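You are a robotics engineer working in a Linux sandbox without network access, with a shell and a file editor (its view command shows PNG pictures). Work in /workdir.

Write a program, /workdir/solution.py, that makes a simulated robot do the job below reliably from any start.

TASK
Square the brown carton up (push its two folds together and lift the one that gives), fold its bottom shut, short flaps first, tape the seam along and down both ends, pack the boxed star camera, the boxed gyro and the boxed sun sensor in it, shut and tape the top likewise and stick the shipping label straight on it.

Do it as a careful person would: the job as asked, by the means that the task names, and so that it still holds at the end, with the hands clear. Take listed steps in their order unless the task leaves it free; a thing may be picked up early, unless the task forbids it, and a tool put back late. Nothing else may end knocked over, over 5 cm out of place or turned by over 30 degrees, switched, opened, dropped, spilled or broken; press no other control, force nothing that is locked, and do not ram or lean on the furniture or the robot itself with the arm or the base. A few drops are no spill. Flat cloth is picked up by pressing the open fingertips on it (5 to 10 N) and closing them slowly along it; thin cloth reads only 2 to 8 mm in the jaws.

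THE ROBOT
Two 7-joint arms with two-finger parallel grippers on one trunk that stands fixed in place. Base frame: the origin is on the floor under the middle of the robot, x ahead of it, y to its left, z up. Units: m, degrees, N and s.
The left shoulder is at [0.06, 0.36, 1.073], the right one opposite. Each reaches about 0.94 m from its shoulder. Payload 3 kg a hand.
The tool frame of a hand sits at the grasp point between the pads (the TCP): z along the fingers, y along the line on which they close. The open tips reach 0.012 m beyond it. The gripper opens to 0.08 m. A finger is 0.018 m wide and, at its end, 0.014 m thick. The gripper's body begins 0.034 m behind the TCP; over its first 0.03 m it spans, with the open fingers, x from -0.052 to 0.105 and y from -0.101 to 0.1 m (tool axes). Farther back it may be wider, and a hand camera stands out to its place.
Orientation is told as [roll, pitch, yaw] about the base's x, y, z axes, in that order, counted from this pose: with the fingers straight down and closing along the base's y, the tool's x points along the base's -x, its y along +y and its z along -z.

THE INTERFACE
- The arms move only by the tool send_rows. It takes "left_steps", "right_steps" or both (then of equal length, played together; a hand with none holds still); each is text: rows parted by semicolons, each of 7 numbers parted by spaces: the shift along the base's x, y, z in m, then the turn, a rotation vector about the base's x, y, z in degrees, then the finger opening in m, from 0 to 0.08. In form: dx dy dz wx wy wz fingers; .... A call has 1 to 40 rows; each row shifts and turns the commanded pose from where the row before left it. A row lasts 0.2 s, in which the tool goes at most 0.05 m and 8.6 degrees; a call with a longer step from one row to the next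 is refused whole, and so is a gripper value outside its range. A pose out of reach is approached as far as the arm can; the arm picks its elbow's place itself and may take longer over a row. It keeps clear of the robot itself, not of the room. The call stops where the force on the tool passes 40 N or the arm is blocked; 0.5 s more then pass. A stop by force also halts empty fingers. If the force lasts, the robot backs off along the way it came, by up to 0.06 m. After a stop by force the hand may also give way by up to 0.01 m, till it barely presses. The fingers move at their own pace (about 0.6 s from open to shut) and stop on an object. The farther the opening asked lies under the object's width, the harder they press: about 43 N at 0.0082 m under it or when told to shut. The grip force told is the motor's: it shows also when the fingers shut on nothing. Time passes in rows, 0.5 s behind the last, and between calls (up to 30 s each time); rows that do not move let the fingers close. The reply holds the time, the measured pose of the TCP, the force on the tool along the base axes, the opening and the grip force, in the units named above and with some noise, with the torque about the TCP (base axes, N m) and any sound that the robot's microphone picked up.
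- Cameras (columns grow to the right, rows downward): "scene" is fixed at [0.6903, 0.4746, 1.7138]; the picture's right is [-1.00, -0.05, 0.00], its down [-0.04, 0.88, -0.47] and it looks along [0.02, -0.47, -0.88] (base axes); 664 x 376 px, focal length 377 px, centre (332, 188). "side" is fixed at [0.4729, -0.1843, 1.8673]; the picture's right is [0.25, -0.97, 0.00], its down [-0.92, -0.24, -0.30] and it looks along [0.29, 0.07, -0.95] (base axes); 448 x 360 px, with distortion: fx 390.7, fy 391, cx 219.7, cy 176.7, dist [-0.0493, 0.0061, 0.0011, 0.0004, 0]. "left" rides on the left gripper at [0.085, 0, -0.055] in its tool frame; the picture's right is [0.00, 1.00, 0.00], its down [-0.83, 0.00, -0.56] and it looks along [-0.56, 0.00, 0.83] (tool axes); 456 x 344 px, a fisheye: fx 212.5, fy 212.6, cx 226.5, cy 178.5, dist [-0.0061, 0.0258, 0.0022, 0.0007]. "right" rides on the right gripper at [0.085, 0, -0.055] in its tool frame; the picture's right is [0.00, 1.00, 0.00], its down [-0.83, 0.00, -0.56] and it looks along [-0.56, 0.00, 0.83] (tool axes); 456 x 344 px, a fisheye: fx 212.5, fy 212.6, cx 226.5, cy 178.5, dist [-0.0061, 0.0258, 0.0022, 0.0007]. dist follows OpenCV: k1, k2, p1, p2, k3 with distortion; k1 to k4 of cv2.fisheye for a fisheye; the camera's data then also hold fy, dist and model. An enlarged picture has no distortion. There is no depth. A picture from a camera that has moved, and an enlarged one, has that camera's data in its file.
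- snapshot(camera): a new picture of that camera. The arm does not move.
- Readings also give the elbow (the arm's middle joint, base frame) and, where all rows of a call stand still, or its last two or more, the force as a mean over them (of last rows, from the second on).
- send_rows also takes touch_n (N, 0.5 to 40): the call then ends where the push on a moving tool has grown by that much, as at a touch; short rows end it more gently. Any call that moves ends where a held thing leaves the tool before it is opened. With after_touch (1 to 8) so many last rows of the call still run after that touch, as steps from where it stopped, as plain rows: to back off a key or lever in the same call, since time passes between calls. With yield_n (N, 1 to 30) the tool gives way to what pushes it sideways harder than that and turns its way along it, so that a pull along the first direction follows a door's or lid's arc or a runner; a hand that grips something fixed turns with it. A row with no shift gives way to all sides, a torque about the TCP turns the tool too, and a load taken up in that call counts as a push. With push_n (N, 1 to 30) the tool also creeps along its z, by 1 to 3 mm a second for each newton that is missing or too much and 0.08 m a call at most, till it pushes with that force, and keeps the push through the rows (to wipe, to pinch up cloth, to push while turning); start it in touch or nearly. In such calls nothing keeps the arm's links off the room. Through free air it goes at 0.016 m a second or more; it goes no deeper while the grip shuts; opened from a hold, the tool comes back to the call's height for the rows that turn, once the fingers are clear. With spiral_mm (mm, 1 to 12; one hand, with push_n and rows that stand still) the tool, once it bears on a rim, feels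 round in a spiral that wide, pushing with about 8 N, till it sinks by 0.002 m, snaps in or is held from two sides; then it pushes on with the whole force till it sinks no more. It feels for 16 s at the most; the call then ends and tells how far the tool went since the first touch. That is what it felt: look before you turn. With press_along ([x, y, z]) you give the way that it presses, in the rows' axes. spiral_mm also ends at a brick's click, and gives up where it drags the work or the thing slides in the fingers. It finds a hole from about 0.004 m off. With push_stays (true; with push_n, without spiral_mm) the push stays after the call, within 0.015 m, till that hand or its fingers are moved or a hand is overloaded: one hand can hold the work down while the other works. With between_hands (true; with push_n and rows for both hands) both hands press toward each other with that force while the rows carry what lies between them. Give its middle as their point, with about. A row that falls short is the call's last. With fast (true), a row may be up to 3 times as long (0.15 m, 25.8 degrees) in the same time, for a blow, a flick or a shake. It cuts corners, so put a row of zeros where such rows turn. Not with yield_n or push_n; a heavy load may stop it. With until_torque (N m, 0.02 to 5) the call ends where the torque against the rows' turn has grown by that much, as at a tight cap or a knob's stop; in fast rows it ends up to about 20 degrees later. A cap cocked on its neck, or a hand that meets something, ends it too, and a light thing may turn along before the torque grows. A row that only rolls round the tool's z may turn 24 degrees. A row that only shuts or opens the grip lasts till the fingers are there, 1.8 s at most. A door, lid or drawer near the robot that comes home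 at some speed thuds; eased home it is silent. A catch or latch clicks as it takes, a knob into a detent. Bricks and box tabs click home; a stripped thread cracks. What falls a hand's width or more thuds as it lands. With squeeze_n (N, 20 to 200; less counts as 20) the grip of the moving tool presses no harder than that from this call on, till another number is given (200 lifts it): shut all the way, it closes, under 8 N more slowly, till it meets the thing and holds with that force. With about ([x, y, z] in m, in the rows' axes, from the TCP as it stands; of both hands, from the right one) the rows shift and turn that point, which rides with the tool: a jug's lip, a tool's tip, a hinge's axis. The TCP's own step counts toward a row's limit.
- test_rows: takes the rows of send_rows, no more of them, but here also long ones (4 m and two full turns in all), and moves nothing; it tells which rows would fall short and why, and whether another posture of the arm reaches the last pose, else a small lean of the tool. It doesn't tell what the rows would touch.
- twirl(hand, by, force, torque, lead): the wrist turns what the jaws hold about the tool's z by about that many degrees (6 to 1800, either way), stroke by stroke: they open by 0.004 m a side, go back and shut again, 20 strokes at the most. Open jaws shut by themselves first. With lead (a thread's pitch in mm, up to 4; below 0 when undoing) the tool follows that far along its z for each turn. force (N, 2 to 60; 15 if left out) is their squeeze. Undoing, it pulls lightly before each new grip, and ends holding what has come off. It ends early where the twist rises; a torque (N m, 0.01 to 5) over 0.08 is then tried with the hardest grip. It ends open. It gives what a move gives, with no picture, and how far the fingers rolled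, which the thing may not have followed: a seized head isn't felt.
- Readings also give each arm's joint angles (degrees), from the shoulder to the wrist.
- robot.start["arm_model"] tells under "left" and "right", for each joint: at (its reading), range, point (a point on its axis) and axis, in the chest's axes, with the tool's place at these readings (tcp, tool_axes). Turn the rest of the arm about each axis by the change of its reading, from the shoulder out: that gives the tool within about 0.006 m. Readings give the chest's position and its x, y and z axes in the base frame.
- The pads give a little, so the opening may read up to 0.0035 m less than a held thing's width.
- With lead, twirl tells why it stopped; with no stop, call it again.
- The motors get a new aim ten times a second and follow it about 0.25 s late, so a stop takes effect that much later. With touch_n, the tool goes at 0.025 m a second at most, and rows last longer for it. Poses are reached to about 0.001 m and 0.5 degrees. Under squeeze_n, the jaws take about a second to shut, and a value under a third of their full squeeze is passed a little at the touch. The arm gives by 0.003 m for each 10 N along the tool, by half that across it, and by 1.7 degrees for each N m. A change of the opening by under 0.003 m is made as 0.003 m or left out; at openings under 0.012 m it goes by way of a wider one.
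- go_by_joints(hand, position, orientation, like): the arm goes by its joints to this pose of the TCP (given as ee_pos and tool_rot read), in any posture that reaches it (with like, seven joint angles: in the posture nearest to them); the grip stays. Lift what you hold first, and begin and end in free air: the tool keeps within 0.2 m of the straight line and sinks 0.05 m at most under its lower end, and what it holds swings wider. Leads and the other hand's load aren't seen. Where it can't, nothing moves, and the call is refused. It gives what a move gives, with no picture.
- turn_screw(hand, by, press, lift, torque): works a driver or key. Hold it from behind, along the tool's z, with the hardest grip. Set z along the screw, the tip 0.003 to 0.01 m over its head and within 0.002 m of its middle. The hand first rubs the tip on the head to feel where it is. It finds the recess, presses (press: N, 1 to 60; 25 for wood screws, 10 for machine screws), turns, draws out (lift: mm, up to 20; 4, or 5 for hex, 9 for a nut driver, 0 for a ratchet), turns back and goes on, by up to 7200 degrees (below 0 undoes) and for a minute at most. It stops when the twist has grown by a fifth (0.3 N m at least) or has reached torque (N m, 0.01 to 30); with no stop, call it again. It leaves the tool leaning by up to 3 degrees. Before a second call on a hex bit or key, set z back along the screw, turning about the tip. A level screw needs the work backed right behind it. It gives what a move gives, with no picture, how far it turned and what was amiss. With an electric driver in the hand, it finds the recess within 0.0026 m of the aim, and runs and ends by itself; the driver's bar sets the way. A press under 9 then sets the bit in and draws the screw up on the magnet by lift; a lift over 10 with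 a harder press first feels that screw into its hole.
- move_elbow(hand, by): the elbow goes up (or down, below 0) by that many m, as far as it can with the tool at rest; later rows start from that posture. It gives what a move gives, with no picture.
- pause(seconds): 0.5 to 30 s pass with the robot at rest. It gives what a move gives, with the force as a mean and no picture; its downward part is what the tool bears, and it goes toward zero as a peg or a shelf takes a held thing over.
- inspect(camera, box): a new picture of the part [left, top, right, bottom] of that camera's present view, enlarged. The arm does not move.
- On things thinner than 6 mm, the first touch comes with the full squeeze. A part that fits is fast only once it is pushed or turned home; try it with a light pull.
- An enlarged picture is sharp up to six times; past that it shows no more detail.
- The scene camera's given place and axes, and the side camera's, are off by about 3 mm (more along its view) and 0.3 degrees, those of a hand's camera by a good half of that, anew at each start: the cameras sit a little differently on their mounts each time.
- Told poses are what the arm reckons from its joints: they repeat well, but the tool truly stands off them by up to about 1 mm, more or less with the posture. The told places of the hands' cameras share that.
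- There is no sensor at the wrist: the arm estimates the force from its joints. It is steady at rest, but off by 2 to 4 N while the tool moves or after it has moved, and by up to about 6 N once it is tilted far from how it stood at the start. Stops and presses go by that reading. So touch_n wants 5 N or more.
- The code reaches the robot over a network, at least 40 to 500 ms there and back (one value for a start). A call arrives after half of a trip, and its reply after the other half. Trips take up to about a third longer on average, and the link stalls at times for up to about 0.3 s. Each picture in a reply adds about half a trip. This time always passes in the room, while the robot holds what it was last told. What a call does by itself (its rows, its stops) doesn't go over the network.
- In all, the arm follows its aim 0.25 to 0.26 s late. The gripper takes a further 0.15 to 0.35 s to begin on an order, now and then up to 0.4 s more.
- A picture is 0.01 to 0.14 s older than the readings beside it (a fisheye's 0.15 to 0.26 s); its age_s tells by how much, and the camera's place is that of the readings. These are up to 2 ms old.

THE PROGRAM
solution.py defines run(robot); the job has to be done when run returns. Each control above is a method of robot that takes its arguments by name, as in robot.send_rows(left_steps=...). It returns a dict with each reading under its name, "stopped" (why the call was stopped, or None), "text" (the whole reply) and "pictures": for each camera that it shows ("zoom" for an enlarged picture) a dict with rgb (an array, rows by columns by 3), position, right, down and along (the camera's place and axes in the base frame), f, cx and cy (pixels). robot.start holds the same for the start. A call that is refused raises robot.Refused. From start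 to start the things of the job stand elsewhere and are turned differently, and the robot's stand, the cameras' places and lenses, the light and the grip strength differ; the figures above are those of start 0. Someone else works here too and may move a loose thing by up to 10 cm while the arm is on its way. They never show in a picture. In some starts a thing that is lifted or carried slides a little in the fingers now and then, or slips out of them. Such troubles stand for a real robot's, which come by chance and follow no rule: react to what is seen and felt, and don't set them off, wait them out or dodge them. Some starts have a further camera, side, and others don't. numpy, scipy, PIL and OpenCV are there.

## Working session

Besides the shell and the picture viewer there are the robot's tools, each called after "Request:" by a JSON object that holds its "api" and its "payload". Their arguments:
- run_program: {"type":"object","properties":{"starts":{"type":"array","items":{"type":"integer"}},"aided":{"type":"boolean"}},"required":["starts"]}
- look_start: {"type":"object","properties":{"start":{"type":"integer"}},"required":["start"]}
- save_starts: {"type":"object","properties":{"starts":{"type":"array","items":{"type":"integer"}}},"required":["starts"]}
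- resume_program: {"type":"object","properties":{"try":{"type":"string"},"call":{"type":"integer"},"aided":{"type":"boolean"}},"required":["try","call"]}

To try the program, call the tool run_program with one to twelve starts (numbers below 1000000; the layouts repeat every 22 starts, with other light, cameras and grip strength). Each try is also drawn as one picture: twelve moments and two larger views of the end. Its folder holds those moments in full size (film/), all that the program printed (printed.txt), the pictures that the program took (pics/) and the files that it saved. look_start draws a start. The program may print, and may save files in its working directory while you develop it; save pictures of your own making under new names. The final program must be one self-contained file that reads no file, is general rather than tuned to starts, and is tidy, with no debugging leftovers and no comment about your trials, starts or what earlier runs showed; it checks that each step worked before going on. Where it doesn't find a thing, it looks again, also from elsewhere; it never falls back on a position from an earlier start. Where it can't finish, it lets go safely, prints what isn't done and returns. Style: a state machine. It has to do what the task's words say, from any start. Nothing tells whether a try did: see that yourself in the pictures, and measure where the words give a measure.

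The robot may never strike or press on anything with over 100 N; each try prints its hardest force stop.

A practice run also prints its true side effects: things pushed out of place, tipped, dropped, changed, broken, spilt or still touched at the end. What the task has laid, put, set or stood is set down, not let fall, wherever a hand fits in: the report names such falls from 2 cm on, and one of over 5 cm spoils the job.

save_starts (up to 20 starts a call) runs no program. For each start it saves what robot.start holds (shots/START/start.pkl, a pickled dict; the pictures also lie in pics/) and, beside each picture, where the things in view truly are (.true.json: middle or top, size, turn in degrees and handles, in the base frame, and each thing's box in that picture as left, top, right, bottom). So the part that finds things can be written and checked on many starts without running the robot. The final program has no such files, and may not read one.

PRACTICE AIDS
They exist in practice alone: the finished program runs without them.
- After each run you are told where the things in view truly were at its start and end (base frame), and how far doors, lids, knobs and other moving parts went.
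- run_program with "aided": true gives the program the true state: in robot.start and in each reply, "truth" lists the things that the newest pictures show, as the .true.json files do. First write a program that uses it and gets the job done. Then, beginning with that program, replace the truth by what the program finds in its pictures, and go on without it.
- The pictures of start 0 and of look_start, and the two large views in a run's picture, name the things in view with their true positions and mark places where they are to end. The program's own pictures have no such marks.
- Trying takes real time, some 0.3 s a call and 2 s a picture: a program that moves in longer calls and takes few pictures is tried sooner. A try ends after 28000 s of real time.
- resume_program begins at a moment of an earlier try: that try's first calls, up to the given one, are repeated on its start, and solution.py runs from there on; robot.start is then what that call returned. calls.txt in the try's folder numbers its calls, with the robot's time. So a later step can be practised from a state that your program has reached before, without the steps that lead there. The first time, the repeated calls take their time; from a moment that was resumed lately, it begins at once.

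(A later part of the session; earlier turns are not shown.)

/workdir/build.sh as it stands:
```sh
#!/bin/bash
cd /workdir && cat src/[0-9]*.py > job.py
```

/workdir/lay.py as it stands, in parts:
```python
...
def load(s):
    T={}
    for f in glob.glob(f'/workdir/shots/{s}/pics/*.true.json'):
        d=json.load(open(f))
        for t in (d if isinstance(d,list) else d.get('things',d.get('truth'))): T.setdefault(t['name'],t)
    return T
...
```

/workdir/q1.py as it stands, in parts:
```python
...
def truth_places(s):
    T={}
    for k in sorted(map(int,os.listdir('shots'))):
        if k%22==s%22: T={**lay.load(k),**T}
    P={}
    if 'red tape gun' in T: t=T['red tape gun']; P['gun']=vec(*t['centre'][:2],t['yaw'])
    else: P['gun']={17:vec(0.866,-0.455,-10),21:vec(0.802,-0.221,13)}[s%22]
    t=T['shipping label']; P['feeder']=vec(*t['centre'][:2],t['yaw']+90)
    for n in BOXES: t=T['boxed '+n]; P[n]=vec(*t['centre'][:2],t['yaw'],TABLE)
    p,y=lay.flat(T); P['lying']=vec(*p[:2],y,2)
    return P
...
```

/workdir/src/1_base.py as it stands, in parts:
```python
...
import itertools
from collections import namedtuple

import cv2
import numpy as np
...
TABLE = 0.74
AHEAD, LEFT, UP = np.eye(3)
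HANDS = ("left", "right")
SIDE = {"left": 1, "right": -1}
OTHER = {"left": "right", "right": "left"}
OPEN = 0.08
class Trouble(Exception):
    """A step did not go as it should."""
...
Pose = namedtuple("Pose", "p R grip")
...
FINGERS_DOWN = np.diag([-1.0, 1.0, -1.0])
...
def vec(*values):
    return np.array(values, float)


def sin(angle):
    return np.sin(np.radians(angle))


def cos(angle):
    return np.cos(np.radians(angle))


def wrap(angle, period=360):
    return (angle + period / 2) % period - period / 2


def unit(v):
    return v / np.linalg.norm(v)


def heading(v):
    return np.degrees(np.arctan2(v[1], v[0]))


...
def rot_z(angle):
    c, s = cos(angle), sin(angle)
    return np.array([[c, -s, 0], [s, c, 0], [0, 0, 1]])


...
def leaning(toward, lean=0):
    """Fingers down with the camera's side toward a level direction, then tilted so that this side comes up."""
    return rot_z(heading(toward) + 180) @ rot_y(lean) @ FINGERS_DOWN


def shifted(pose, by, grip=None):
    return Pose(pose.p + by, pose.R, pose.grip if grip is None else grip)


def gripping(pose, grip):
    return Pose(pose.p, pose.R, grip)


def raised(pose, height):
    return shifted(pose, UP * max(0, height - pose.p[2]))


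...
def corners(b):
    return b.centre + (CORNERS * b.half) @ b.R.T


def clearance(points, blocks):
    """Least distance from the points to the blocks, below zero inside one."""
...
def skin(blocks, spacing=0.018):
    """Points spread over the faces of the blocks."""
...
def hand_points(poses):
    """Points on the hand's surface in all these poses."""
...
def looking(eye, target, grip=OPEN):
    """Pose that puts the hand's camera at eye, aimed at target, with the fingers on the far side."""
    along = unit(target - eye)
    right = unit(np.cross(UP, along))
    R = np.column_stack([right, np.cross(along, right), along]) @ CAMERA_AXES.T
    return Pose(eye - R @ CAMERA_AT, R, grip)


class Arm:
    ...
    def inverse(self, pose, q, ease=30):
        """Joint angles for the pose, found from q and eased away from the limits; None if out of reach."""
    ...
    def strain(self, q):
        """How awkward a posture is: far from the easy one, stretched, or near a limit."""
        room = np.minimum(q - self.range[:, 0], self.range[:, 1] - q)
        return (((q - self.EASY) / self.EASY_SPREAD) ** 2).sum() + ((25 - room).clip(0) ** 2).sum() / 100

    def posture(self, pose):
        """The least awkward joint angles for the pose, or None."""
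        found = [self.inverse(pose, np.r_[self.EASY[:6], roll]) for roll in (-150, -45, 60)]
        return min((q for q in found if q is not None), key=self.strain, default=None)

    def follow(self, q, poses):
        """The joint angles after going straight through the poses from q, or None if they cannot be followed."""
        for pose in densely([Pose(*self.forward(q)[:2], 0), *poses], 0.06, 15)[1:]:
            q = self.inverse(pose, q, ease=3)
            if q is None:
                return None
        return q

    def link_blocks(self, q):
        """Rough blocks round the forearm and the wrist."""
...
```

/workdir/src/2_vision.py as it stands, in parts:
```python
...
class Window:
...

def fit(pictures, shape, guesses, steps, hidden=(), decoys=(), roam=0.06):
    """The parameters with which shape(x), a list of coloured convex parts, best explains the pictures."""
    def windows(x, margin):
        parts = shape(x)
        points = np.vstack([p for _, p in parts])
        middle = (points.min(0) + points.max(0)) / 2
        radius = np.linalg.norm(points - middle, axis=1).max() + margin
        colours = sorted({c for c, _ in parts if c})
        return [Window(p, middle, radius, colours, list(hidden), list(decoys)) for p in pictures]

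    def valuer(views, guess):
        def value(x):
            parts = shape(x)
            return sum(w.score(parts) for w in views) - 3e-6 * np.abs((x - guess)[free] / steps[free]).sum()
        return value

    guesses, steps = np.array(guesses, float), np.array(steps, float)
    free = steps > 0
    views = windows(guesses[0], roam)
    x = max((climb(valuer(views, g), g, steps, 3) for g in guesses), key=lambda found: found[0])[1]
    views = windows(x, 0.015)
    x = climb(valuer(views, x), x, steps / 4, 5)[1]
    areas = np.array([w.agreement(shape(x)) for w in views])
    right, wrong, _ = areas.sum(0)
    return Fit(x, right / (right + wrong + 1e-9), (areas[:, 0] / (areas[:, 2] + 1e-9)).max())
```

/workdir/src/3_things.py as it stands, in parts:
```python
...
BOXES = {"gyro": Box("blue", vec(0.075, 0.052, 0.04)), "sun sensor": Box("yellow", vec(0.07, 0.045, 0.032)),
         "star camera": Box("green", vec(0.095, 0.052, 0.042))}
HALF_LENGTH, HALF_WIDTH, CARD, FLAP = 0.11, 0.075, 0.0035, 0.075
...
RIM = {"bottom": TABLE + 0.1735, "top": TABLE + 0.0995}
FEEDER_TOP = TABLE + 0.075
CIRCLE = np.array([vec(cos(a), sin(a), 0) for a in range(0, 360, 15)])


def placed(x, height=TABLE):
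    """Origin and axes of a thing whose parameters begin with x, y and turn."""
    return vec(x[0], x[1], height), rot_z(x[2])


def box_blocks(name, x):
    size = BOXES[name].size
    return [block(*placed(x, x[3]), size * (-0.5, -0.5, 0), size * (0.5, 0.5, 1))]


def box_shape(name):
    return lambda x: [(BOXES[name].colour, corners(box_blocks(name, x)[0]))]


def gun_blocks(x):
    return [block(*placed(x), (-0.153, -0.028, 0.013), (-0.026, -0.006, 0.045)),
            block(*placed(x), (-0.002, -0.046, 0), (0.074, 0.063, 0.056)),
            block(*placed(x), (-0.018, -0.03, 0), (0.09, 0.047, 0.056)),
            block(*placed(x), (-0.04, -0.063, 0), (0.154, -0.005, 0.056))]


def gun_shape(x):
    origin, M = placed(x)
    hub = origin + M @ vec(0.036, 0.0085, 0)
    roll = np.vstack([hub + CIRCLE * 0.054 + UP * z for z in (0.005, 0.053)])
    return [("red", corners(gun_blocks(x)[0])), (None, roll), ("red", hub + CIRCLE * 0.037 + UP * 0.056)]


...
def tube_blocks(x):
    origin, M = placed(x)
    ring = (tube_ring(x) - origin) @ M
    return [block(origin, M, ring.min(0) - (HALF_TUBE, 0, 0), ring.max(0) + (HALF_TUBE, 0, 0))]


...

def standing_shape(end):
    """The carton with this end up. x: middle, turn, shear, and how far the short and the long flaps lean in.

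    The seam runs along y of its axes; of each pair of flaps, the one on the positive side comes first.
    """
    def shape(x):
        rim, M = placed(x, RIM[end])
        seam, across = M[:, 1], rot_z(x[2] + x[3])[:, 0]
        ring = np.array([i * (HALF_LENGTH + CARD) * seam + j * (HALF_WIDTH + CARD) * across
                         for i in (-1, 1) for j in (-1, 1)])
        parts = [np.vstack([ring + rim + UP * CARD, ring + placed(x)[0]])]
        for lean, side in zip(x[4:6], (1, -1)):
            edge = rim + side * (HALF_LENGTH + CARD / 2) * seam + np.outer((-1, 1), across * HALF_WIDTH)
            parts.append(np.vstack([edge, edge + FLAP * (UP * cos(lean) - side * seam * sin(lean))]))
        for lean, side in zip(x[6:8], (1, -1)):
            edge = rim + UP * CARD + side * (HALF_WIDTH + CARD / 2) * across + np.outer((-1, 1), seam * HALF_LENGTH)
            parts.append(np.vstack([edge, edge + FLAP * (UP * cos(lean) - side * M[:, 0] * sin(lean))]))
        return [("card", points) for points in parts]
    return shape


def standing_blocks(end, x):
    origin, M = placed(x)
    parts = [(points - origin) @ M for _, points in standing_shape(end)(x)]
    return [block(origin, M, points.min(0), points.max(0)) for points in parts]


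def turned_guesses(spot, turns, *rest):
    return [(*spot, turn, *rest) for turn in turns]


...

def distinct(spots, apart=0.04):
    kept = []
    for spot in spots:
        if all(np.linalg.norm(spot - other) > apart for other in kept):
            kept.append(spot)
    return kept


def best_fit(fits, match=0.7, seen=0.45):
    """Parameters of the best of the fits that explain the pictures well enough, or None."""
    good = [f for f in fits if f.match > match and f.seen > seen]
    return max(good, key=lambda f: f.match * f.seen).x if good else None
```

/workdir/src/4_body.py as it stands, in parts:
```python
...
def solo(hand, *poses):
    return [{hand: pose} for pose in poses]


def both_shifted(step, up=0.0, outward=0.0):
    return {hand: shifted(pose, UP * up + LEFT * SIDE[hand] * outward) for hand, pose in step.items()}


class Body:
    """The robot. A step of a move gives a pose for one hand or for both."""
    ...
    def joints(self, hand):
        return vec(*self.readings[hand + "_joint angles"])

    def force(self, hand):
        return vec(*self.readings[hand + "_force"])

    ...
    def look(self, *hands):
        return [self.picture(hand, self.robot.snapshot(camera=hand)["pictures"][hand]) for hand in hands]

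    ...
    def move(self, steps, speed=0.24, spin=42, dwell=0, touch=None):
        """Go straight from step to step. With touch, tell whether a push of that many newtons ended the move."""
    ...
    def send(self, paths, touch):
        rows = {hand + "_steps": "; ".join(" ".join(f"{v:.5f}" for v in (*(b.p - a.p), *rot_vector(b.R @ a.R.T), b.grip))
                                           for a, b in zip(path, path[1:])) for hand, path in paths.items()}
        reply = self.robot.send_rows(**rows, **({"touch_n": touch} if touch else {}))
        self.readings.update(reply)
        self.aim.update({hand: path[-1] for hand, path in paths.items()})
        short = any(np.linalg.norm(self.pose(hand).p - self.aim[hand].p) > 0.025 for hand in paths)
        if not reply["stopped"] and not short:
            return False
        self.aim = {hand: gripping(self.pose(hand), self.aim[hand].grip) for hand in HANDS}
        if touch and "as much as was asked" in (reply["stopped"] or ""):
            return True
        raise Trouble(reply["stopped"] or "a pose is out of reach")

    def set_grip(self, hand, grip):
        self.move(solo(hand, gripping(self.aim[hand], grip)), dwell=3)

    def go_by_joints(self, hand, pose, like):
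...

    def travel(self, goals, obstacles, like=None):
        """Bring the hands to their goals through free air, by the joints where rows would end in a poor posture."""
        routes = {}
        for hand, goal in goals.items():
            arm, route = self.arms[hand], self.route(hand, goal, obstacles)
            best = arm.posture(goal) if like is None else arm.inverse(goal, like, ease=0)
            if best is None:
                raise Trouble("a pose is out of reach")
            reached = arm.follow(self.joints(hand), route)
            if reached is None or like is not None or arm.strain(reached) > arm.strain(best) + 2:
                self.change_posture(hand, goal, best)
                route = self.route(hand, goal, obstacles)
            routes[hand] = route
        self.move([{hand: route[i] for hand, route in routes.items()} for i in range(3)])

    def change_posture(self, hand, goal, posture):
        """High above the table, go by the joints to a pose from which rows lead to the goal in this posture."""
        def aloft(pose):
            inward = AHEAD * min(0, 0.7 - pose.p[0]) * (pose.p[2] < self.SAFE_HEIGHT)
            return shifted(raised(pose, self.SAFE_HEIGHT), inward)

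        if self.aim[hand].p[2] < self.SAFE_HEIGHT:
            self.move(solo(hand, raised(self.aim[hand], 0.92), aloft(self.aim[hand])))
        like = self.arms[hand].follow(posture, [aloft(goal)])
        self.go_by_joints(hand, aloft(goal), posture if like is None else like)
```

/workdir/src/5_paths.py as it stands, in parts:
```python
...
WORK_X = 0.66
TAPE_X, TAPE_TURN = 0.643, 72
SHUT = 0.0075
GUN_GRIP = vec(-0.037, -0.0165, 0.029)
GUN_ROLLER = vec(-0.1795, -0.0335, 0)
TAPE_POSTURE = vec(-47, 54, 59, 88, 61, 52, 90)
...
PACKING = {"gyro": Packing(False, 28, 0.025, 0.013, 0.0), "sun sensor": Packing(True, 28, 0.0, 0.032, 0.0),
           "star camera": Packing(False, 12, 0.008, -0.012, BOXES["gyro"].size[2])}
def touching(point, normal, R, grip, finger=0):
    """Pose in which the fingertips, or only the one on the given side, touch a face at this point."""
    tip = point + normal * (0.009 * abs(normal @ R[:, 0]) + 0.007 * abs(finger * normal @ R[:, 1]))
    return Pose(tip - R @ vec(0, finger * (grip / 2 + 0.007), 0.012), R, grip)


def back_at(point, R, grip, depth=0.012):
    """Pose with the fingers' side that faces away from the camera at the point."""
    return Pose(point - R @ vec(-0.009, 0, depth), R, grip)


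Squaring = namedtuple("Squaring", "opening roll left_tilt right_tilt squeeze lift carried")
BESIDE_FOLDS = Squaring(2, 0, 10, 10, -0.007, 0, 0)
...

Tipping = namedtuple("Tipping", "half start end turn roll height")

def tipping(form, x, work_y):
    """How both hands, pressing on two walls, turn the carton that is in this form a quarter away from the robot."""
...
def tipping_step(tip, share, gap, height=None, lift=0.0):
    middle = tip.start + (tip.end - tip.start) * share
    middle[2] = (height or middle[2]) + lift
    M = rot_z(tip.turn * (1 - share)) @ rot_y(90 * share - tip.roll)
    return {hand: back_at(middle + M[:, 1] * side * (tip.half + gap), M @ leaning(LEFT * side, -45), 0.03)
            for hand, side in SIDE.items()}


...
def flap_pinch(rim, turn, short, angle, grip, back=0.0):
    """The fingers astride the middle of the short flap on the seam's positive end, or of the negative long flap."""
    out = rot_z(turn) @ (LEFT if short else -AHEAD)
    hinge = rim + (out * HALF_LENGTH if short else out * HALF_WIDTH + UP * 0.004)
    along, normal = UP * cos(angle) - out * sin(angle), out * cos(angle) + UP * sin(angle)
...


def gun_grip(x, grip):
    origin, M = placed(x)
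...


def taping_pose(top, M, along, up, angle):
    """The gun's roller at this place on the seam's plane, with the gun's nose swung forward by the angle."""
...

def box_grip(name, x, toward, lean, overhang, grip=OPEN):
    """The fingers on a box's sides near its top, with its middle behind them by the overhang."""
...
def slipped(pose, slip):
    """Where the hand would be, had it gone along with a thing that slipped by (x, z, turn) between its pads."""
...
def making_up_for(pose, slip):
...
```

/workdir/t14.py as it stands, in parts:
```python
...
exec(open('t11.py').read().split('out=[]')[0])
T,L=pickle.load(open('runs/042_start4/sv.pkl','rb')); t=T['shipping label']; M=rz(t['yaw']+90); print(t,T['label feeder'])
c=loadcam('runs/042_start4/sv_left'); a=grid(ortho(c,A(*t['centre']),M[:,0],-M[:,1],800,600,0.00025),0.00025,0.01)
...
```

```bash
cd /workdir && python3 - <<'E'
s=open('src/5_paths.py').read()
a=s.index('Squaring = namedtuple'); b=s.index('Tipping = namedtuple')
s=s[:a]+'''Squaring = namedtuple("Squaring", "opening roll left_tilt right_tilt squeeze lift slid")
SLIDING = [Squaring(2, 0, -22, 22, -0.008, 0, 0), Squaring(2, 0, -22, 22, 0.002, 0, 0), Squaring(2, 0, -22, 22, 0.002, 0, 1),
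           Squaring(2, 0, -22, 22, -0.004, 0, 1), Squaring(2, 0, 10, 10, -0.004, 0, 1), Squaring(2, 0, 10, 10, 0.01, 0, 1)]
OPENING = [Squaring(*stage, 1) for stage in (
    (2, 0, 10, 10, 0.01, 0), (10, 0, 10, 10, 0.01, 0), (30, 0, 10, 15, 0.005, 0), (55, 2, 14, 20, 0.002, 0),
    (90, 15, 28, 20, 0, 0.005), (115, 32, 33, 13, 0, 0.01), (134, 48, 36, 3, 0, 0.01))]
EASING = OPENING[-1:] + [Squaring(*stage, 1) for stage in (
    (115, 30, 35, 13, 0, 0.003), (100, 14, 36, 20, 0, 0), (90, 8, 33, 20, 0, 0), (85, 8, 30, 20, -0.02, 0))]


def squaring_step(x, work_y, stage):
    """The hands on the two folds of the carton that lay at x: it slides, opens, and rolls over its right edge."""
    origin, M = placed(x[:3] + (vec(WORK_X, work_y, 0) - x[:3]) * stage.slid)
    left = M[:, 1]
    edge = origin + left * (0.1 * sin(stage.roll) ** 2 - HALF_LENGTH) + UP * (CARD + stage.lift)
    low = edge + 2 * HALF_LENGTH * (left * cos(stage.roll) + UP * sin(stage.roll))
    rise = stage.opening - stage.roll
    high = edge + 2 * HALF_WIDTH * (UP * sin(rise) - left * cos(rise)) + UP * CARD
    push = unit(high - low) * stage.squeeze
    return {"left": back_at(low + push, leaning(left, -stage.left_tilt), 0.04),
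            "right": back_at(high - push, leaning(-left, stage.right_tilt), 0.04, 0.004)}


def squaring_steps(x, work_y, stages, parts=4):
    return [squaring_step(x, work_y, Squaring(*between))
            for a, b in zip(stages, stages[1:]) for between in np.linspace(a, b, parts + 1)[1:]]


'''+s[b:]
s+='''

def low_points(steps):
    points = hand_points([pose for step in steps for pose in step.values()])
    return points[points[:, 2] < TABLE + 0.11]


def work_room(work_y):
    """Points that the hands and the carton pass close over the table while they work at this place."""
    x = vec(WORK_X, work_y, 0, 2)
    steps = squaring_steps(x, work_y, SLIDING[2:] + OPENING + EASING, 1)
    for tip in (tipping("lying", x + (0, 0, 0, 80), work_y), tipping("on end", x, work_y)):
        steps += [tipping_step(tip, share, gap) for share in (0, 1) for gap in (0, 0.02)]
    return np.vstack([low_points(steps), skin(tube_blocks(x)), turning_room(x)])


def turning_room(x):
    return np.vstack([placed(x)[0] + CIRCLE * radius + UP * 0.03 for radius in (0.03, 0.06, 0.09, 0.12, 0.145)])


def sliding_room(x, work_y):
    carton = [tube_blocks(x + (vec(WORK_X, work_y, 0, x[3]) - x) * share)[0] for share in (0, 0.5)]
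    return np.vstack([low_points(squaring_steps(x, work_y, SLIDING[:3], 3) + [squaring_step(x, work_y, SLIDING[0])]),
                      skin(carton)])
'''
open('src/5_paths.py','w').write(s)

s=open('src/3_things.py').read()
s=s.replace('''def turned_guesses(''','''Model = namedtuple("Model", "shape blocks steps")
MODELS = {"tape gun": Model(gun_shape, gun_blocks, (0.01, 0.01, 6)),
          "label feeder": Model(feeder_shape, feeder_blocks, (0.008, 0.008, 8)),
          "leaflet": Model(leaflet_shape, leaflet_blocks, (0.01, 0.02, 5)),
          **{name: Model(partial(box_shape, name), partial(box_blocks, name), (0.01, 0.01, 15, 0)) for name in BOXES},
          "flat": Model(tube_shape, tube_blocks, (0.015, 0.015, 6, 0)),
          "lying": Model(tube_shape, tube_blocks, (0.01, 0.01, 4, 8)),
          "on end": Model(on_end_shape, on_end_blocks, (0.01, 0.01, 4)),
          **{end: Model(partial(standing_shape, end), partial(standing_blocks, end), (0.008, 0.008, 4, 2, 12, 12, 12, 12))
             for end in RIM}}


def turned_guesses(''')
a=s.index('def turned_guesses('); b=s.index('def distinct(')
s=s[:a]+'''def first_guesses(name, pictures, hidden):
    """For each place where the thing's colour shows, some parameters to start a fit from."""
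    def spots(colour, height, *areas):
        return distinct([spot for p in pictures for spot in p.spots(colour, height, *areas, hidden=hidden)[:3]])

    if name in BOXES:
        colour, size = BOXES[name]
        return [[(*spot, turn, TABLE) for turn in (0, 45, 90, 135)] for spot in spots(colour, size[2] * 0.8, 6e-4)]
    if name == "tape gun":
        return [[(*(spot - rot_z(turn)[:2] @ GUN_HUB), turn) for turn in range(-180, 180, 30)]
                for spot in spots("red", 0.05, 2.5e-3)]
    if name == "label feeder":
        return [[(*spot, turn) for turn in range(-180, 180, 45)] for spot in spots("red", FEEDER_TOP - TABLE, 3e-4, 2e-3)]
    if name == "leaflet":
        return [[(*(spot + (0.067, side)), 0)] for spot in spots("card", 0.04, 2e-3, 0.012) for side in (0.1, -0.1)]
    return [[(*(spot + 0.075 * rot_z(turn)[:2, 1]), turn, 2) for turn in (0, -30, 30)] for spot in spots("card", 0.01, 0.03)]


def find(name, pictures, hidden=(), decoys=(), near=None):
    """Parameters of the thing, or of the carton in this form, from a fit near a place or anywhere; None if unseen."""
    groups = first_guesses(name, pictures, hidden) if near is None else [near]
    fits = [fit(pictures, MODELS[name].shape, guesses, MODELS[name].steps, hidden, decoys) for guesses in groups]
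    if name == "leaflet":
        return best_fit([f for f in fits if abs(f.x[2]) < 40], 0.5, 0.2)
    return best_fit(fits, 0.7 if name in LOOSE_THINGS else 0.9)


'''+s[b:]
s=s.replace('''def box_shape(name):
    return lambda x: [(BOXES[name].colour, corners(box_blocks(name, x)[0]))]''','''def box_shape(name, x):
    return [(BOXES[name].colour, corners(box_blocks(name, x)[0]))]''')
a=s.index('def standing_shape(end):'); b=s.index('def standing_blocks')
s=s[:a]+'''def standing_shape(end, x):
    """The carton with this end up. x: middle, turn, shear, and how far the short and the long flaps lean in.

    The seam runs along y of its axes; of each pair of flaps, the one on the positive side comes first.
    """
    rim, M = placed(x, RIM[end])
    seam, across = M[:, 1], rot_z(x[2] + x[3])[:, 0]
    ring = np.array([i * (HALF_LENGTH + CARD) * seam + j * (HALF_WIDTH + CARD) * across for i in (-1, 1) for j in (-1, 1)])
    parts = [np.vstack([ring + rim + UP * CARD, ring + placed(x)[0]])]
    for lean, side in zip(x[4:6], (1, -1)):
        edge = rim + side * (HALF_LENGTH + CARD / 2) * seam + np.outer((-1, 1), across * HALF_WIDTH)
        parts.append(np.vstack([edge, edge + FLAP * (UP * cos(lean) - side * seam * sin(lean))]))
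    for lean, side in zip(x[6:8], (1, -1)):
        edge = rim + UP * CARD + side * (HALF_WIDTH + CARD / 2) * across + np.outer((-1, 1), seam * HALF_LENGTH)
        parts.append(np.vstack([edge, edge + FLAP * (UP * cos(lean) - side * M[:, 0] * sin(lean))]))
    return [("card", points) for points in parts]


'''+s[b:]
s=s.replace('standing_shape(end)(x)','standing_shape(end, x)')
s=s.replace('''FEEDER_TOP = TABLE + 0.075
''','''FEEDER_TOP = TABLE + 0.075
GUN_HUB = vec(0.036, 0.0085, 0)
LOOSE_THINGS = ("tape gun", "label feeder", *BOXES)
''').replace('origin + M @ vec(0.036, 0.0085, 0)','origin + M @ GUN_HUB')
s=s.replace('def best_fit(fits, match=0.7, seen=0.45)','def best_fit(fits, match, seen=0.4)')
open('src/3_things.py','w').write(s)
s=open('src/1_base.py').read()
s=s.replace('from collections import namedtuple\n','from collections import namedtuple\nfrom functools import partial\n')
open('src/1_base.py','w').write(s)
s=open('src/2_vision.py').read()
s=s.replace('''    views = windows(guesses[0], roam)
''','''    views = windows(guesses, roam)
''').replace('''    def windows(x, margin):
        parts = shape(x)
''','''    def windows(xs, margin):
        parts = [part for x in xs for part in shape(x)]
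''').replace('views = windows(x, 0.015)','views = windows([x], 0.015)').replace('roam=0.06','roam=0.04')
open('src/2_vision.py','w').write(s)

s=open('src/4_body.py').read()
a=s.index('    def travel(')
s=s[:a]+'''    def travel(self, goals, obstacles, like=None):
        """Bring the hands to their goals through free air, by the joints where rows would end in a poor posture."""
        routes = {}
        for hand, goal in goals.items():
            arm, route = self.arms[hand], self.route(hand, goal, obstacles)
            best = arm.posture(goal) if like is None else arm.inverse(goal, like, ease=0)
            if best is None:
                raise Trouble("a pose is out of reach")
            reached = arm.follow(self.joints(hand), route)
            if reached is None or like is not None or arm.strain(reached) > arm.strain(best) + 2:
                self.change_posture(hand, goal, best)
                route = self.route(hand, goal, obstacles)
            routes[hand] = route
        self.move([{hand: route[i] for hand, route in routes.items()} for i in range(3)])

    def change_posture(self, hand, goal, posture):
        """High above the table, go by the joints to a pose from which rows lead to the goal in this posture."""
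        def ways_aloft(pose, q):
            for outward in (0.25, 0.1, -1):
                x, y, z = pose.p
                aloft = Pose(vec(min(x, 0.72), SIDE[hand] * max(SIDE[hand] * y, outward), max(z, self.SAFE_HEIGHT)), *pose[1:])
                way = [raised(pose, 0.95), aloft]
                reached = self.arms[hand].follow(q, way)
                if reached is not None:
                    return way, reached
            return [raised(pose, 1.0)], q

        self.move(solo(hand, *ways_aloft(self.aim[hand], self.joints(hand))[0]))
        way, like = ways_aloft(goal, posture)
        self.go_by_joints(hand, way[-1], like)

    def keep_posture(self, hand, like=None):
        """Where the arm has drifted from its best posture, or from the one asked for, bring it back in place."""
        arm, pose, q = self.arms[hand], self.aim[hand], self.joints(hand)
        best = arm.posture(pose) if like is None else arm.inverse(pose, like, ease=0)
        if best is not None and (arm.strain(q) > arm.strain(best) + 1.5 if like is None else np.abs(q - best).max() > 20):
            self.go_by_joints(hand, pose, best)
'''
s=s.replace('''        if touch and "as much as was asked" in (reply["stopped"] or ""):''','''        if touch and "as much as was asked" in (reply["stopped"] or ""):''')
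open('src/4_body.py','w').write(s)
E
cat > src/6_job.py <<'E'


# ---------------------------------------------------------------- the job

Grasp = namedtuple("Grasp", "name hand pose parts reference")
BoxGrip = namedtuple("BoxGrip", "hand turn lean overhang")

SURVEY_PLACES = [{"left": vec(0.67, 0.27, 1.1), "right": vec(0.67, -0.22, 1.1)},
                 {"left": vec(0.62, 0.45, 1.15), "right": vec(0.62, -0.45, 1.15)},
                 {"left": vec(0.72, 0.15, 1.12), "right": vec(0.72, -0.15, 1.12)}]
WATCH_EYES = [{"left": vec(-0.12, 0.3, 0.44), "right": vec(-0.12, -0.3, 0.44)},
              {"left": vec(0.04, 0.34, 0.42), "right": vec(0.04, -0.34, 0.42)}]
TAPE_EYES = {"left": vec(-0.24, 0.26, 0.22), "right": vec(0.22, -0.26, 0.22)}


def moved(a, b, period=360):
    return np.linalg.norm(a[:2] - b[:2]) > 0.012 or abs(wrap(a[2] - b[2], period)) > 8


class Job:
    """Each state is a method that returns the name of the next one; a state that fails is tried again."""

    ATTEMPTS = 4

    def __init__(self, robot):
        self.body = Body(robot)
        self.state, self.failures = "survey", 0
        self.places, self.packed = {}, {}
        self.form, self.carton = "flat", None
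        self.work_y = self.tape_y = self.gun_home = self.grasp = None

    def run(self):
        while self.state != "done":
            self.step()

    def step(self):
        try:
            following = getattr(self, self.state)()
        except (Trouble, self.body.robot.Refused) as trouble:
            print(f"{self.state}: {trouble}")
            self.state = "done"
        else:
            self.state, self.failures = following, 0

    # ------------------------------------------------------------ looking

    def blocks(self, *names):
        return [b for name in names if name in self.places for b in MODELS[name].blocks(self.places[name])]

    def carton_blocks(self):
        return [] if self.carton is None else MODELS[self.form].blocks(self.carton)

    def obstacles(self, *but):
        return self.blocks(*(name for name in self.places if name not in but)) + self.carton_blocks()

    def travel(self, goals, like=None):
        self.body.travel(goals, self.obstacles(), like)

    def look_from(self, goals):
        self.travel({hand: gripping(goal, self.body.aim[hand].grip) if self.grasp and self.grasp.hand == hand else goal
                     for hand, goal in goals.items()})
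        for hand in goals:
            self.body.keep_posture(hand)
        return self.body.look(*goals)

    def in_front(self, name):
        """What may hide a loose thing. The flat carton is too low to."""
        return self.blocks(*(other for other in ("tape gun", "label feeder") if other != name)) + (
            [] if self.form == "flat" else self.carton_blocks())

    def search(self, *names):
        """Look over the whole table for these things, from further places while one is missing."""
        missing = list(names)
        for places in SURVEY_PLACES:
            pictures = self.look_from({hand: Pose(place, FINGERS_DOWN, OPEN) for hand, place in places.items()})
            for name in list(missing):
                x = find(name, pictures, self.in_front(name) if name in LOOSE_THINGS else self.obstacles(name))
                if x is not None and name == "flat":
                    self.carton = x
                elif x is not None:
                    self.places[name] = x
                if x is not None:
                    missing.remove(name)
            if set(missing) <= {"leaflet"}:
                return
        raise Trouble("cannot find the " + " and the ".join(missing).replace("flat", "carton"))

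    def still_there(self, name, pictures):
        """Fit a loose thing anew in close pictures; tell whether it was where it had been."""
        before = self.places[name]
        x = find(name, pictures, self.in_front(name), near=[before])
        if x is None:
            self.search(name)
            return False
        self.places[name] = x
        return not moved(before, x, 180 if name in BOXES else 360)

    def fit_carton(self, pictures, form, x):
        nearby = [x + np.r_[shift, np.zeros(len(x) - 2)] for shift in itertools.product((-0.06, 0, 0.06), repeat=2)]
        for guesses in ([x], nearby):
            found = find(form, pictures, self.blocks("tape gun", "label feeder"), self.blocks("leaflet"), guesses)
            if found is not None:
                return found
        return None

    def see_carton(self, form=None, x=None):
        """Look at the carton, which should be in this form at x or as it was last seen, and note how it stands."""
        if form:
            self.form, self.carton = form, np.array(x, float)
        foot = placed(self.carton)[0]
        for eyes in WATCH_EYES:
            pictures = self.look_from({hand: looking(foot + eye, foot + UP * 0.1) for hand, eye in eyes.items()})
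            found = self.fit_carton(pictures, self.form, self.carton)
            if found is not None:
                self.carton = found
                return pictures
        raise Trouble("the carton does not stand as it should")

    def rim(self, above=0.0):
        return placed(self.carton, RIM[self.form] + above)

    # ------------------------------------------------------------ picking up and setting down

    def take(self, name, hand, pose, width):
        """Come down on a thing from above, grip it and lift it a little."""
        body = self.body
        body.move(solo(hand, shifted(pose, UP * 0.045)))
        body.move(solo(hand, pose), speed=0.08)
        body.set_grip(hand, 0.0)
        if abs(body.pose(hand).grip - width) > 0.005:
            raise Trouble(f"the fingers missed the {name}")
        x = self.places.pop(name)
        parts = [(colour, (points - pose.p) @ pose.R) for colour, points in MODELS[name].shape(x)]
        body.load[hand] = (skin(MODELS[name].blocks(x), 0.03) - pose.p) @ pose.R
        self.grasp = Grasp(name, hand, pose, parts, np.zeros(3))
        self.grasp = self.grasp._replace(reference=self.slip())
        body.move(solo(hand, shifted(body.aim[hand], UP * 0.025)), speed=0.08)

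    def slip(self):
        """How the thing in the hand has shifted and turned between the pads since it was gripped."""
        grasp, pose = self.grasp, self.body.pose(self.grasp.hand)

        def shape(slip):
            held = slipped(pose, slip)
            return [(colour, held.p + points @ held.R.T) for colour, points in grasp.parts]

        found = fit(self.body.look(grasp.hand), shape, [grasp.reference], (0.004, 0.004, 4), roam=0.02)
        if found.match < 0.7:
            raise Trouble(f"the {grasp.name} is not in the hand as it should be")
        return found.x - grasp.reference

    def set_down(self, pose, opening):
        """Lower the thing in the hand until it stands, which should be at this pose of the hand, and let go."""
        body, hand = self.body, self.grasp.hand
        body.move(solo(hand, shifted(pose, UP * 0.012, 0.0)), speed=0.1)
        body.move(solo(hand, shifted(pose, UP * -0.008, 0.0)), touch=6)
        if body.pose(hand).p[2] > pose.p[2] + 0.008:
            raise Trouble(f"the {self.grasp.name} has met something")
        body.set_grip(hand, opening)
        body.load[hand], self.grasp = np.empty((0, 3)), None

    def put_on_table(self, x, pose):
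        name, hand = self.grasp[:2]
        self.travel({hand: shifted(pose, UP * 0.025, 0.0)})
        self.set_down(making_up_for(pose, self.slip()), pose.grip)
        self.places[name] = x
        self.body.move(solo(hand, shifted(self.body.aim[hand], UP * 0.09)), speed=0.15)

    def take_gun(self):
        for _ in range(3):
            self.travel({"right": shifted(gun_grip(self.places["tape gun"], 0.05), vec(0.02, 0, 0.16))})
            if self.still_there("tape gun", self.body.look("right")):
                return self.take("tape gun", "right", gun_grip(self.places["tape gun"], 0.05), 0.022)
        raise Trouble("the tape gun keeps moving")

    def box_grip_pose(self, name, x, grip):
        return box_grip(name, x, rot_z(x[2] + grip.turn)[:, 0], grip.lean, grip.overhang)

    def grip_cost(self, name, x, grip, obstacles):
        """How awkward a grip on a box at x is, or None where the hand has no room or cannot reach."""
        pose, arm = self.box_grip_pose(name, x, grip), self.body.arms[grip.hand]
        way = [pose, shifted(pose, UP * 0.04), shifted(pose, UP * 0.09)]
        points = hand_points(way)
        room = min(clearance(points, obstacles), points[:, 2].min() - TABLE)
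        q = arm.posture(pose) if room > 0.005 else None
        high = None if q is None else arm.follow(q, way)
        if high is None or min(q[3], high[3]) < 25 or clearance(skin(arm.link_blocks(q), 0.04), obstacles) < 0:
            return None
        return arm.strain(q) + 200 * max(0, 0.015 - room)

    def best_grip(self, name, grips):
        x, obstacles = self.places[name], self.obstacles(name)
        costs = {grip: self.grip_cost(name, x, grip, obstacles) for grip in grips}
        return min((grip for grip in grips if costs[grip] is not None), key=costs.get, default=None)

    @staticmethod
    def packing_grips(name):
        way = PACKING[name]
        return [BoxGrip(hand, turn + 90 * way.long_grip, way.lean, way.overhang) for hand in HANDS for turn in (0, 180)]

    def moving_grips(self, name):
        turns = (0, 90, 180, 270) if PACKING[name].long_grip else (0, 180)
        hands = [hand for hand in HANDS if SIDE[hand] * self.places[name][1] > -0.1]
        return [BoxGrip(hand, turn, lean, 0.0) for hand in hands for turn in turns for lean in (0, 20, 40, -20, -35)]

    def take_box(self, name, grips):
        """Pick a box up by the best of the grips that grips(name) offers, and return that grip; None if none will do."""
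        for _ in range(3):
            grip = self.best_grip(name, grips(name))
            if grip is None:
                return None
            self.travel({OTHER[grip.hand]: self.parked(OTHER[grip.hand])})
            self.travel({grip.hand: shifted(self.box_grip_pose(name, self.places[name], grip), UP * 0.09)})
            if self.still_there(name, self.body.look(grip.hand)):
                width = BOXES[name].size[0 if grip.turn % 180 else 1]
                self.take(name, grip.hand, self.box_grip_pose(name, self.places[name], grip), width)
                return grip
        raise Trouble(f"the {name} keeps moving")

    def parked(self, hand):
        """The hand's present pose if that is high up on its own side, else one that is."""
        aim = self.body.aim[hand]
        if aim.p[2] > 1.04 and SIDE[hand] * aim.p[1] > 0.36:
            return aim
        return Pose(vec(0.55, SIDE[hand] * 0.42, 1.1), FINGERS_DOWN, OPEN)

    def move_box_aside(self, name, needed):
        """Set a box down where it is clear of the needed room and easy to pick up for packing."""
        grip = self.take_box(name, self.moving_grips)
        if grip is None:
            raise Trouble(f"there is no way to grip the {name}")
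        self.put_box_down(grip, needed)

    def put_box_down(self, grip, needed):
        name, here = self.grasp.name, self.body.aim[grip.hand].p
        obstacles, options = self.obstacles(), []
        for x, y in itertools.product(np.arange(0.58, 0.79, 0.04), np.arange(0.2, 0.59, 0.035)):
            spot = vec(x, y * SIDE[grip.hand], 0, TABLE)
            footprint = turning_room(spot)[:2 * len(CIRCLE)]
            room = min(clearance(footprint, obstacles) - 0.02, np.linalg.norm(needed - placed(spot)[0] - UP * 0.02, axis=1).min() - 0.07)
            options.append((min(room, 0.02) - 0.03 * np.linalg.norm(spot[:2] - here[:2]), spot))
        now = heading(self.body.aim[grip.hand].R[:, 0]) - grip.turn
        for _, spot in sorted(options, key=lambda option: -option[0])[:12]:
            for turn in sorted(range(0, 360, 45), key=lambda turn: abs(wrap(turn - now))):
                spot[2] = turn
                if self.grip_cost(name, spot, grip, obstacles) is not None and any(
                        (self.grip_cost(name, spot, later, obstacles) or 9) < 4 for later in self.packing_grips(name)):
                    return self.put_on_table(spot, self.box_grip_pose(name, spot, grip))
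        raise Trouble(f"there is no room for the {name}")

    # ------------------------------------------------------------ states: getting ready

    def survey(self):
        self.search(*LOOSE_THINGS, "flat", "leaflet")
        return "make_room"

    def choose_spots(self):
        """Where to work on the carton and where to tape it, clear of the feeder and of the gun's own place."""
        feeder, room = self.blocks("label feeder"), work_room(0)
        self.work_y = max(np.arange(-0.06, 0.021, 0.01),
                          key=lambda y: min(clearance(room + LEFT * y, feeder), 0.04) - 0.3 * max(0, -0.03 - y) + 0.05 * y)
        home = self.places["tape gun"] if self.gun_home is None else self.gun_home
        gun = np.vstack([hand_points([gun_grip(home, 0.05)]), skin(gun_blocks(home), 0.03)])

        def room_at(y):
            carton = standing_blocks("top", vec(TAPE_X, y, TAPE_TURN, 0, 90, 90, 90, 90))
            return min(clearance(gun, carton), clearance(skin(feeder), carton) - 0.08, 0.04) - 0.05 * abs(y + 0.03)

        self.tape_y = max(np.arange(-0.05, 0.031, 0.01), key=room_at)

    def needed_room(self):
        room = [work_room(self.work_y), turning_room((TAPE_X, self.tape_y, 0))]
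        if self.form == "flat":
            room.append(sliding_room(self.carton, self.work_y))
        for x in (self.gun_home, self.places.get("tape gun")):
            if x is not None:
                room.append(self.gun_room(x))
        return np.vstack(room)

    @staticmethod
    def gun_room(x):
        return np.vstack([skin(gun_blocks(x), 0.03), low_points(solo("right", gun_grip(x, 0.05)))])

    def gun_spot(self):
        """The nearest place for the gun that is out of the work's way, if possible without moving a box."""
        gun, arm = self.places["tape gun"], self.body.arms["right"]
        room = np.vstack([work_room(self.work_y), sliding_room(self.carton, self.work_y)])
        room = room[room[:, 1] < self.work_y - 0.1]
        if clearance(room, gun_blocks(gun)) > 0.008:
            return gun

        def cost(x):
            points = self.gun_room(x)
            return np.linalg.norm(x[:2] - gun[:2]) + sum(0.15 for name in BOXES if clearance(points, self.blocks(name)) < 0.012)

        spots = [vec(x, y, turn) for x in np.arange(0.68, 0.81, 0.03) for y in np.arange(-0.58, gun[1], 0.02)
                 for turn in {0, gun[2]}]
        for x in sorted(spots, key=cost):
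            if clearance(room, gun_blocks(x)) > 0.02 and arm.posture(shifted(gun_grip(x, 0.05), UP * 0.16)) is not None:
                return x
        raise Trouble("there is no room to work")

    def make_room(self):
        """Move one thing that is in the work's way: first the boxes, then the gun."""
        self.choose_spots()
        gun_spot = self.gun_spot()
        needed = np.vstack([self.needed_room(), self.gun_room(gun_spot)])
        work = np.vstack([work_room(self.work_y), sliding_room(self.carton, self.work_y), self.gun_room(gun_spot)])
        for name in BOXES:
            if clearance(work, self.blocks(name)) < 0.008:
                self.move_box_aside(name, needed)
                return "make_room"
        if gun_spot is self.places["tape gun"]:
            return "square_up"
        self.take_gun()
        self.note_gun_home()
        self.put_on_table(gun_spot, gun_grip(gun_spot, 0.05))
        return "make_room"

    def note_gun_home(self):
        if self.gun_home is None:
            pose = self.grasp.pose
            turn = heading(-pose.R[:, 0])
            self.gun_home = vec(*(pose.p - rot_z(turn) @ GUN_GRIP)[:2], turn)

    # ------------------------------------------------------------ states: the carton

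    def square_up(self):
        body, before = self.body, self.carton
        self.travel(both_shifted(squaring_step(before, self.work_y, SLIDING[0]), up=0.14))
        x = self.fit_carton(body.look(*HANDS), "flat", before)
        if x is None or moved(before, x):
            return "survey"
        x = self.carton = (before + x) / 2
        steps = [squaring_step(x, self.work_y, stage) for stage in SLIDING]
        body.move([both_shifted(steps[0], up=0.012)], speed=0.15)
        body.move(steps[:2], speed=0.025)
        body.move(squaring_steps(x, self.work_y, SLIDING[1:5]), speed=0.1)
        self.carton = vec(WORK_X, self.work_y, 0, 2)
        body.move(steps[5:], speed=0.02, dwell=1)
        if body.force("left")[1] - body.force("right")[1] < 12:
            raise Trouble("the hands do not feel the carton's folds")
        body.move(squaring_steps(x, self.work_y, OPENING), speed=0.06, dwell=5)
        body.move(squaring_steps(x, self.work_y, EASING), speed=0.08)
        body.move([both_shifted(body.aim, up=0.04, outward=0.025)])
        self.see_carton("lying", (WORK_X, self.work_y, 0, 78))
        if self.carton[3] < 60:
            raise Trouble("the carton has not stayed open")
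        return "stand_up"

    def tip_over(self):
        body, tip = self.body, tipping(self.form, self.carton, self.work_y)
        beside = tipping_step(tip, 0, 0.018)
        self.travel(both_shifted(beside, up=0.1, outward=0.02))
        body.move([beside], speed=0.15)
        body.move([tipping_step(tip, 0, -0.007)], speed=0.03, dwell=1)
        if body.force("left")[1] - body.force("right")[1] < 10:
            raise Trouble("the hands do not feel the carton's walls")
        arc = [tipping_step(tip, share, -0.007, tip.height) for share in np.linspace(0, 1, 7)]
        body.move(arc + [tipping_step(tip, 1, -0.007, lift=0.008)], speed=0.1, spin=30)
        body.move([tipping_step(tip, 1, -0.007)], speed=0.02)
        body.move([tipping_step(tip, 1, 0.02)], speed=0.05)
        body.move([both_shifted(body.aim, up=0.1, outward=0.04)])

    def stand_up(self):
        self.tip_over()
        self.see_carton("bottom", (WORK_X, self.work_y, 0, 0, 0, 0, 0, 0))
        return "fold_short_flaps"

    def fold_short_flaps(self):
        body, step = self.body, partial(short_flap_step, *self.rim())
        self.travel(both_shifted(step(0, 0.045, 30, 0.04), up=0.07))
        down = [step(angle, 0.045, 30) for angle in range(60, 91, 15)] + [
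            step(*stage) for stage in ((105, 0.045, 25), (120, 0.045, 17), (135, 0.044, 10), (150, 0.042, 3), (166, 0.04, 0))]
        body.move([step(0, 0.045, 30, 0.02)] + [step(angle, 0.045, 30) for angle in range(0, 60, 15)], speed=0.08)
        body.move(down, speed=0.06, dwell=20)
        body.move(down[::-1], speed=0.08)
        body.move([both_shifted(body.aim, up=0.1, outward=0.1)])
        self.carton[4:6] = 90
        self.see_carton()
        if min(self.carton[4:6]) < 60:
            raise Trouble("a short flap has sprung back")
        return "turn_for_taping"

    def drag(self, hand, short, to):
        """Pinch a flap and draw the carton to another place and turn."""
        body, x = self.body, self.carton
        angle = x[4] if short else x[7]
        way = [flap_pinch(placed(at, RIM[self.form])[0], at[2], short, angle, 0.0) for at in np.linspace(x[:3], to, 9)]
        self.travel({OTHER[hand]: self.parked(OTHER[hand])})
        self.travel({hand: shifted(way[0], way[0].R[:, 2] * -0.06, 0.04)})
        body.move(solo(hand, gripping(way[0], 0.04)), speed=0.1)
        body.set_grip(hand, 0.0)
        body.move(solo(hand, *way), speed=0.1)
        body.set_grip(hand, 0.04)
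        body.move(solo(hand, shifted(way[-1], way[-1].R[:, 2] * -0.06, 0.04)))
        self.see_carton(self.form, (*to, *x[3:]))
        if np.linalg.norm(self.carton[:2] - to[:2]) > 0.015 or abs(self.carton[2] - to[2]) > 4:
            raise Trouble("the carton has not followed the hand")

    def turn_for_taping(self):
        self.drag("right", False, vec(TAPE_X, self.tape_y, TAPE_TURN))
        return "fold_long_flaps"

    def fold_long_flaps(self):
        body, step = self.body, partial(long_flap_step, *self.rim())
        first = min(*self.carton[6:8], 0)
        tilt = 30 - 0.7 * first
        self.travel(both_shifted(step(first, 0.06, tilt, 0.03), up=0.07))
        body.move([step(first, 0.06, tilt, 0.015)], speed=0.12)
        inward = [step(first * 0.55, 0.06, 30 - 0.42 * first)] + [step(angle, 0.05, 30 + max(0, angle - 15) / 6) for angle in (0, 15, 30, 45)]
        down = [step(angle, 0.05, 40) for angle in (60, 75, 90, 97)]
        body.move(inward + down, speed=0.05, dwell=25)
        body.move(down[::-1] + [step(45, 0.05, 40), step(30, 0.05, 40)], speed=0.08)
        self.carton[6:8] = 52
        self.see_carton()
        if min(self.carton[6:8]) < 38:
            raise Trouble("a long flap has sprung back")
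        return "tape"

    def tape(self):
        body = self.body
        self.take_gun()
        self.note_gun_home()
        top, M = self.rim(SHUT)
        across, seam = M[:, 0], M[:, 1]

        def on_seam(up):
            return touching(top + seam * 0.075 + UP * up, UP, leaning(seam, -30), 0.04)

        def beside_seam(up, out=0.0):
            return touching(top + across * (0.055 + out) + seam * 0.032 + UP * up, UP, leaning(across, -40), OPEN)

        self.travel({"left": on_seam(0.12), "right": taping_pose(top - across * 0.15, M, -0.1, 0.1, 30)})
        body.keep_posture("right", TAPE_POSTURE)
        slip = self.slip()

        def roll(hold, *stations, **how):
            return body.move([{"left": hold, "right": making_up_for(taping_pose(top, M, *at), slip)} for at in stations], **how)

        hold = on_seam(-0.006)
        body.move(solo("left", on_seam(0.06)))
        body.move(solo("left", on_seam(0)), speed=0.05)
        body.move(solo("left", hold), speed=0.02)
        roll(hold, (-0.16, 0.08, 30), (-0.143, -0.05, 30))
        if not roll(hold, (-0.112, -0.05, 30), touch=5):
            raise Trouble("the gun does not feel the carton")
        held = slipped(body.pose("right"), slip)
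        wall = (held.p + held.R @ GUN_ROLLER - top) @ seam
        roll(hold, (wall + 0.004, -0.05, 30), speed=0.02, dwell=2)
        roll(hold, (wall + 0.004, -0.004, 30), speed=0.03)
        roll(hold, (wall + 0.006, 0.006, 30), (wall + 0.014, 0.008, 28), (-0.1, 0.003, 25), speed=0.02)
        roll(hold, (-0.06, 0.003, 15), (0, 0.003, 5), speed=0.05)
        body.move(solo("left", on_seam(0.04), shifted(on_seam(0.05), across * 0.12), beside_seam(0.05, 0.05), beside_seam(0.01)))
        hold = beside_seam(-0.009)
        roll(hold, (0, 0.003, 5), speed=0.02)
        roll(hold, (0.05, 0.002, -25), (0.085, 0.001, -55), (0.104, 0, -70), speed=0.08, spin=35)
        roll(hold, (0.114, 0.011, -74), (0.128, 0.008, -78), (0.135, -0.003, -82), (0.134, -0.014, -85), speed=0.03)
        roll(hold, (0.119, -0.014, -85), speed=0.02)
        roll(hold, (0.119, -0.055, -85), speed=0.03)
        roll(hold, (0.12, -0.055, -45), (0.124, -0.055, -35), speed=0.1, spin=25)
        roll(hold, (0.16, -0.048, -35), speed=0.06)
        roll(hold, (0.16, 0.1, -35), speed=0.15)
        body.move(solo("left", beside_seam(0.02), beside_seam(0.06, 0.1)))
        self.carton[4:8] = 90
        return "put_gun_back"

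    def put_gun_back(self):
        self.travel({"left": self.parked("left")})
        spot = self.gun_home if self.form == "top" else self.gun_parking
        self.put_on_table(spot, gun_grip(spot, 0.05))
        return "check_tape"


def run(robot):
    Job(robot).run()
E
./build.sh && python3 -c "import job"
```

```text
(no output)
```

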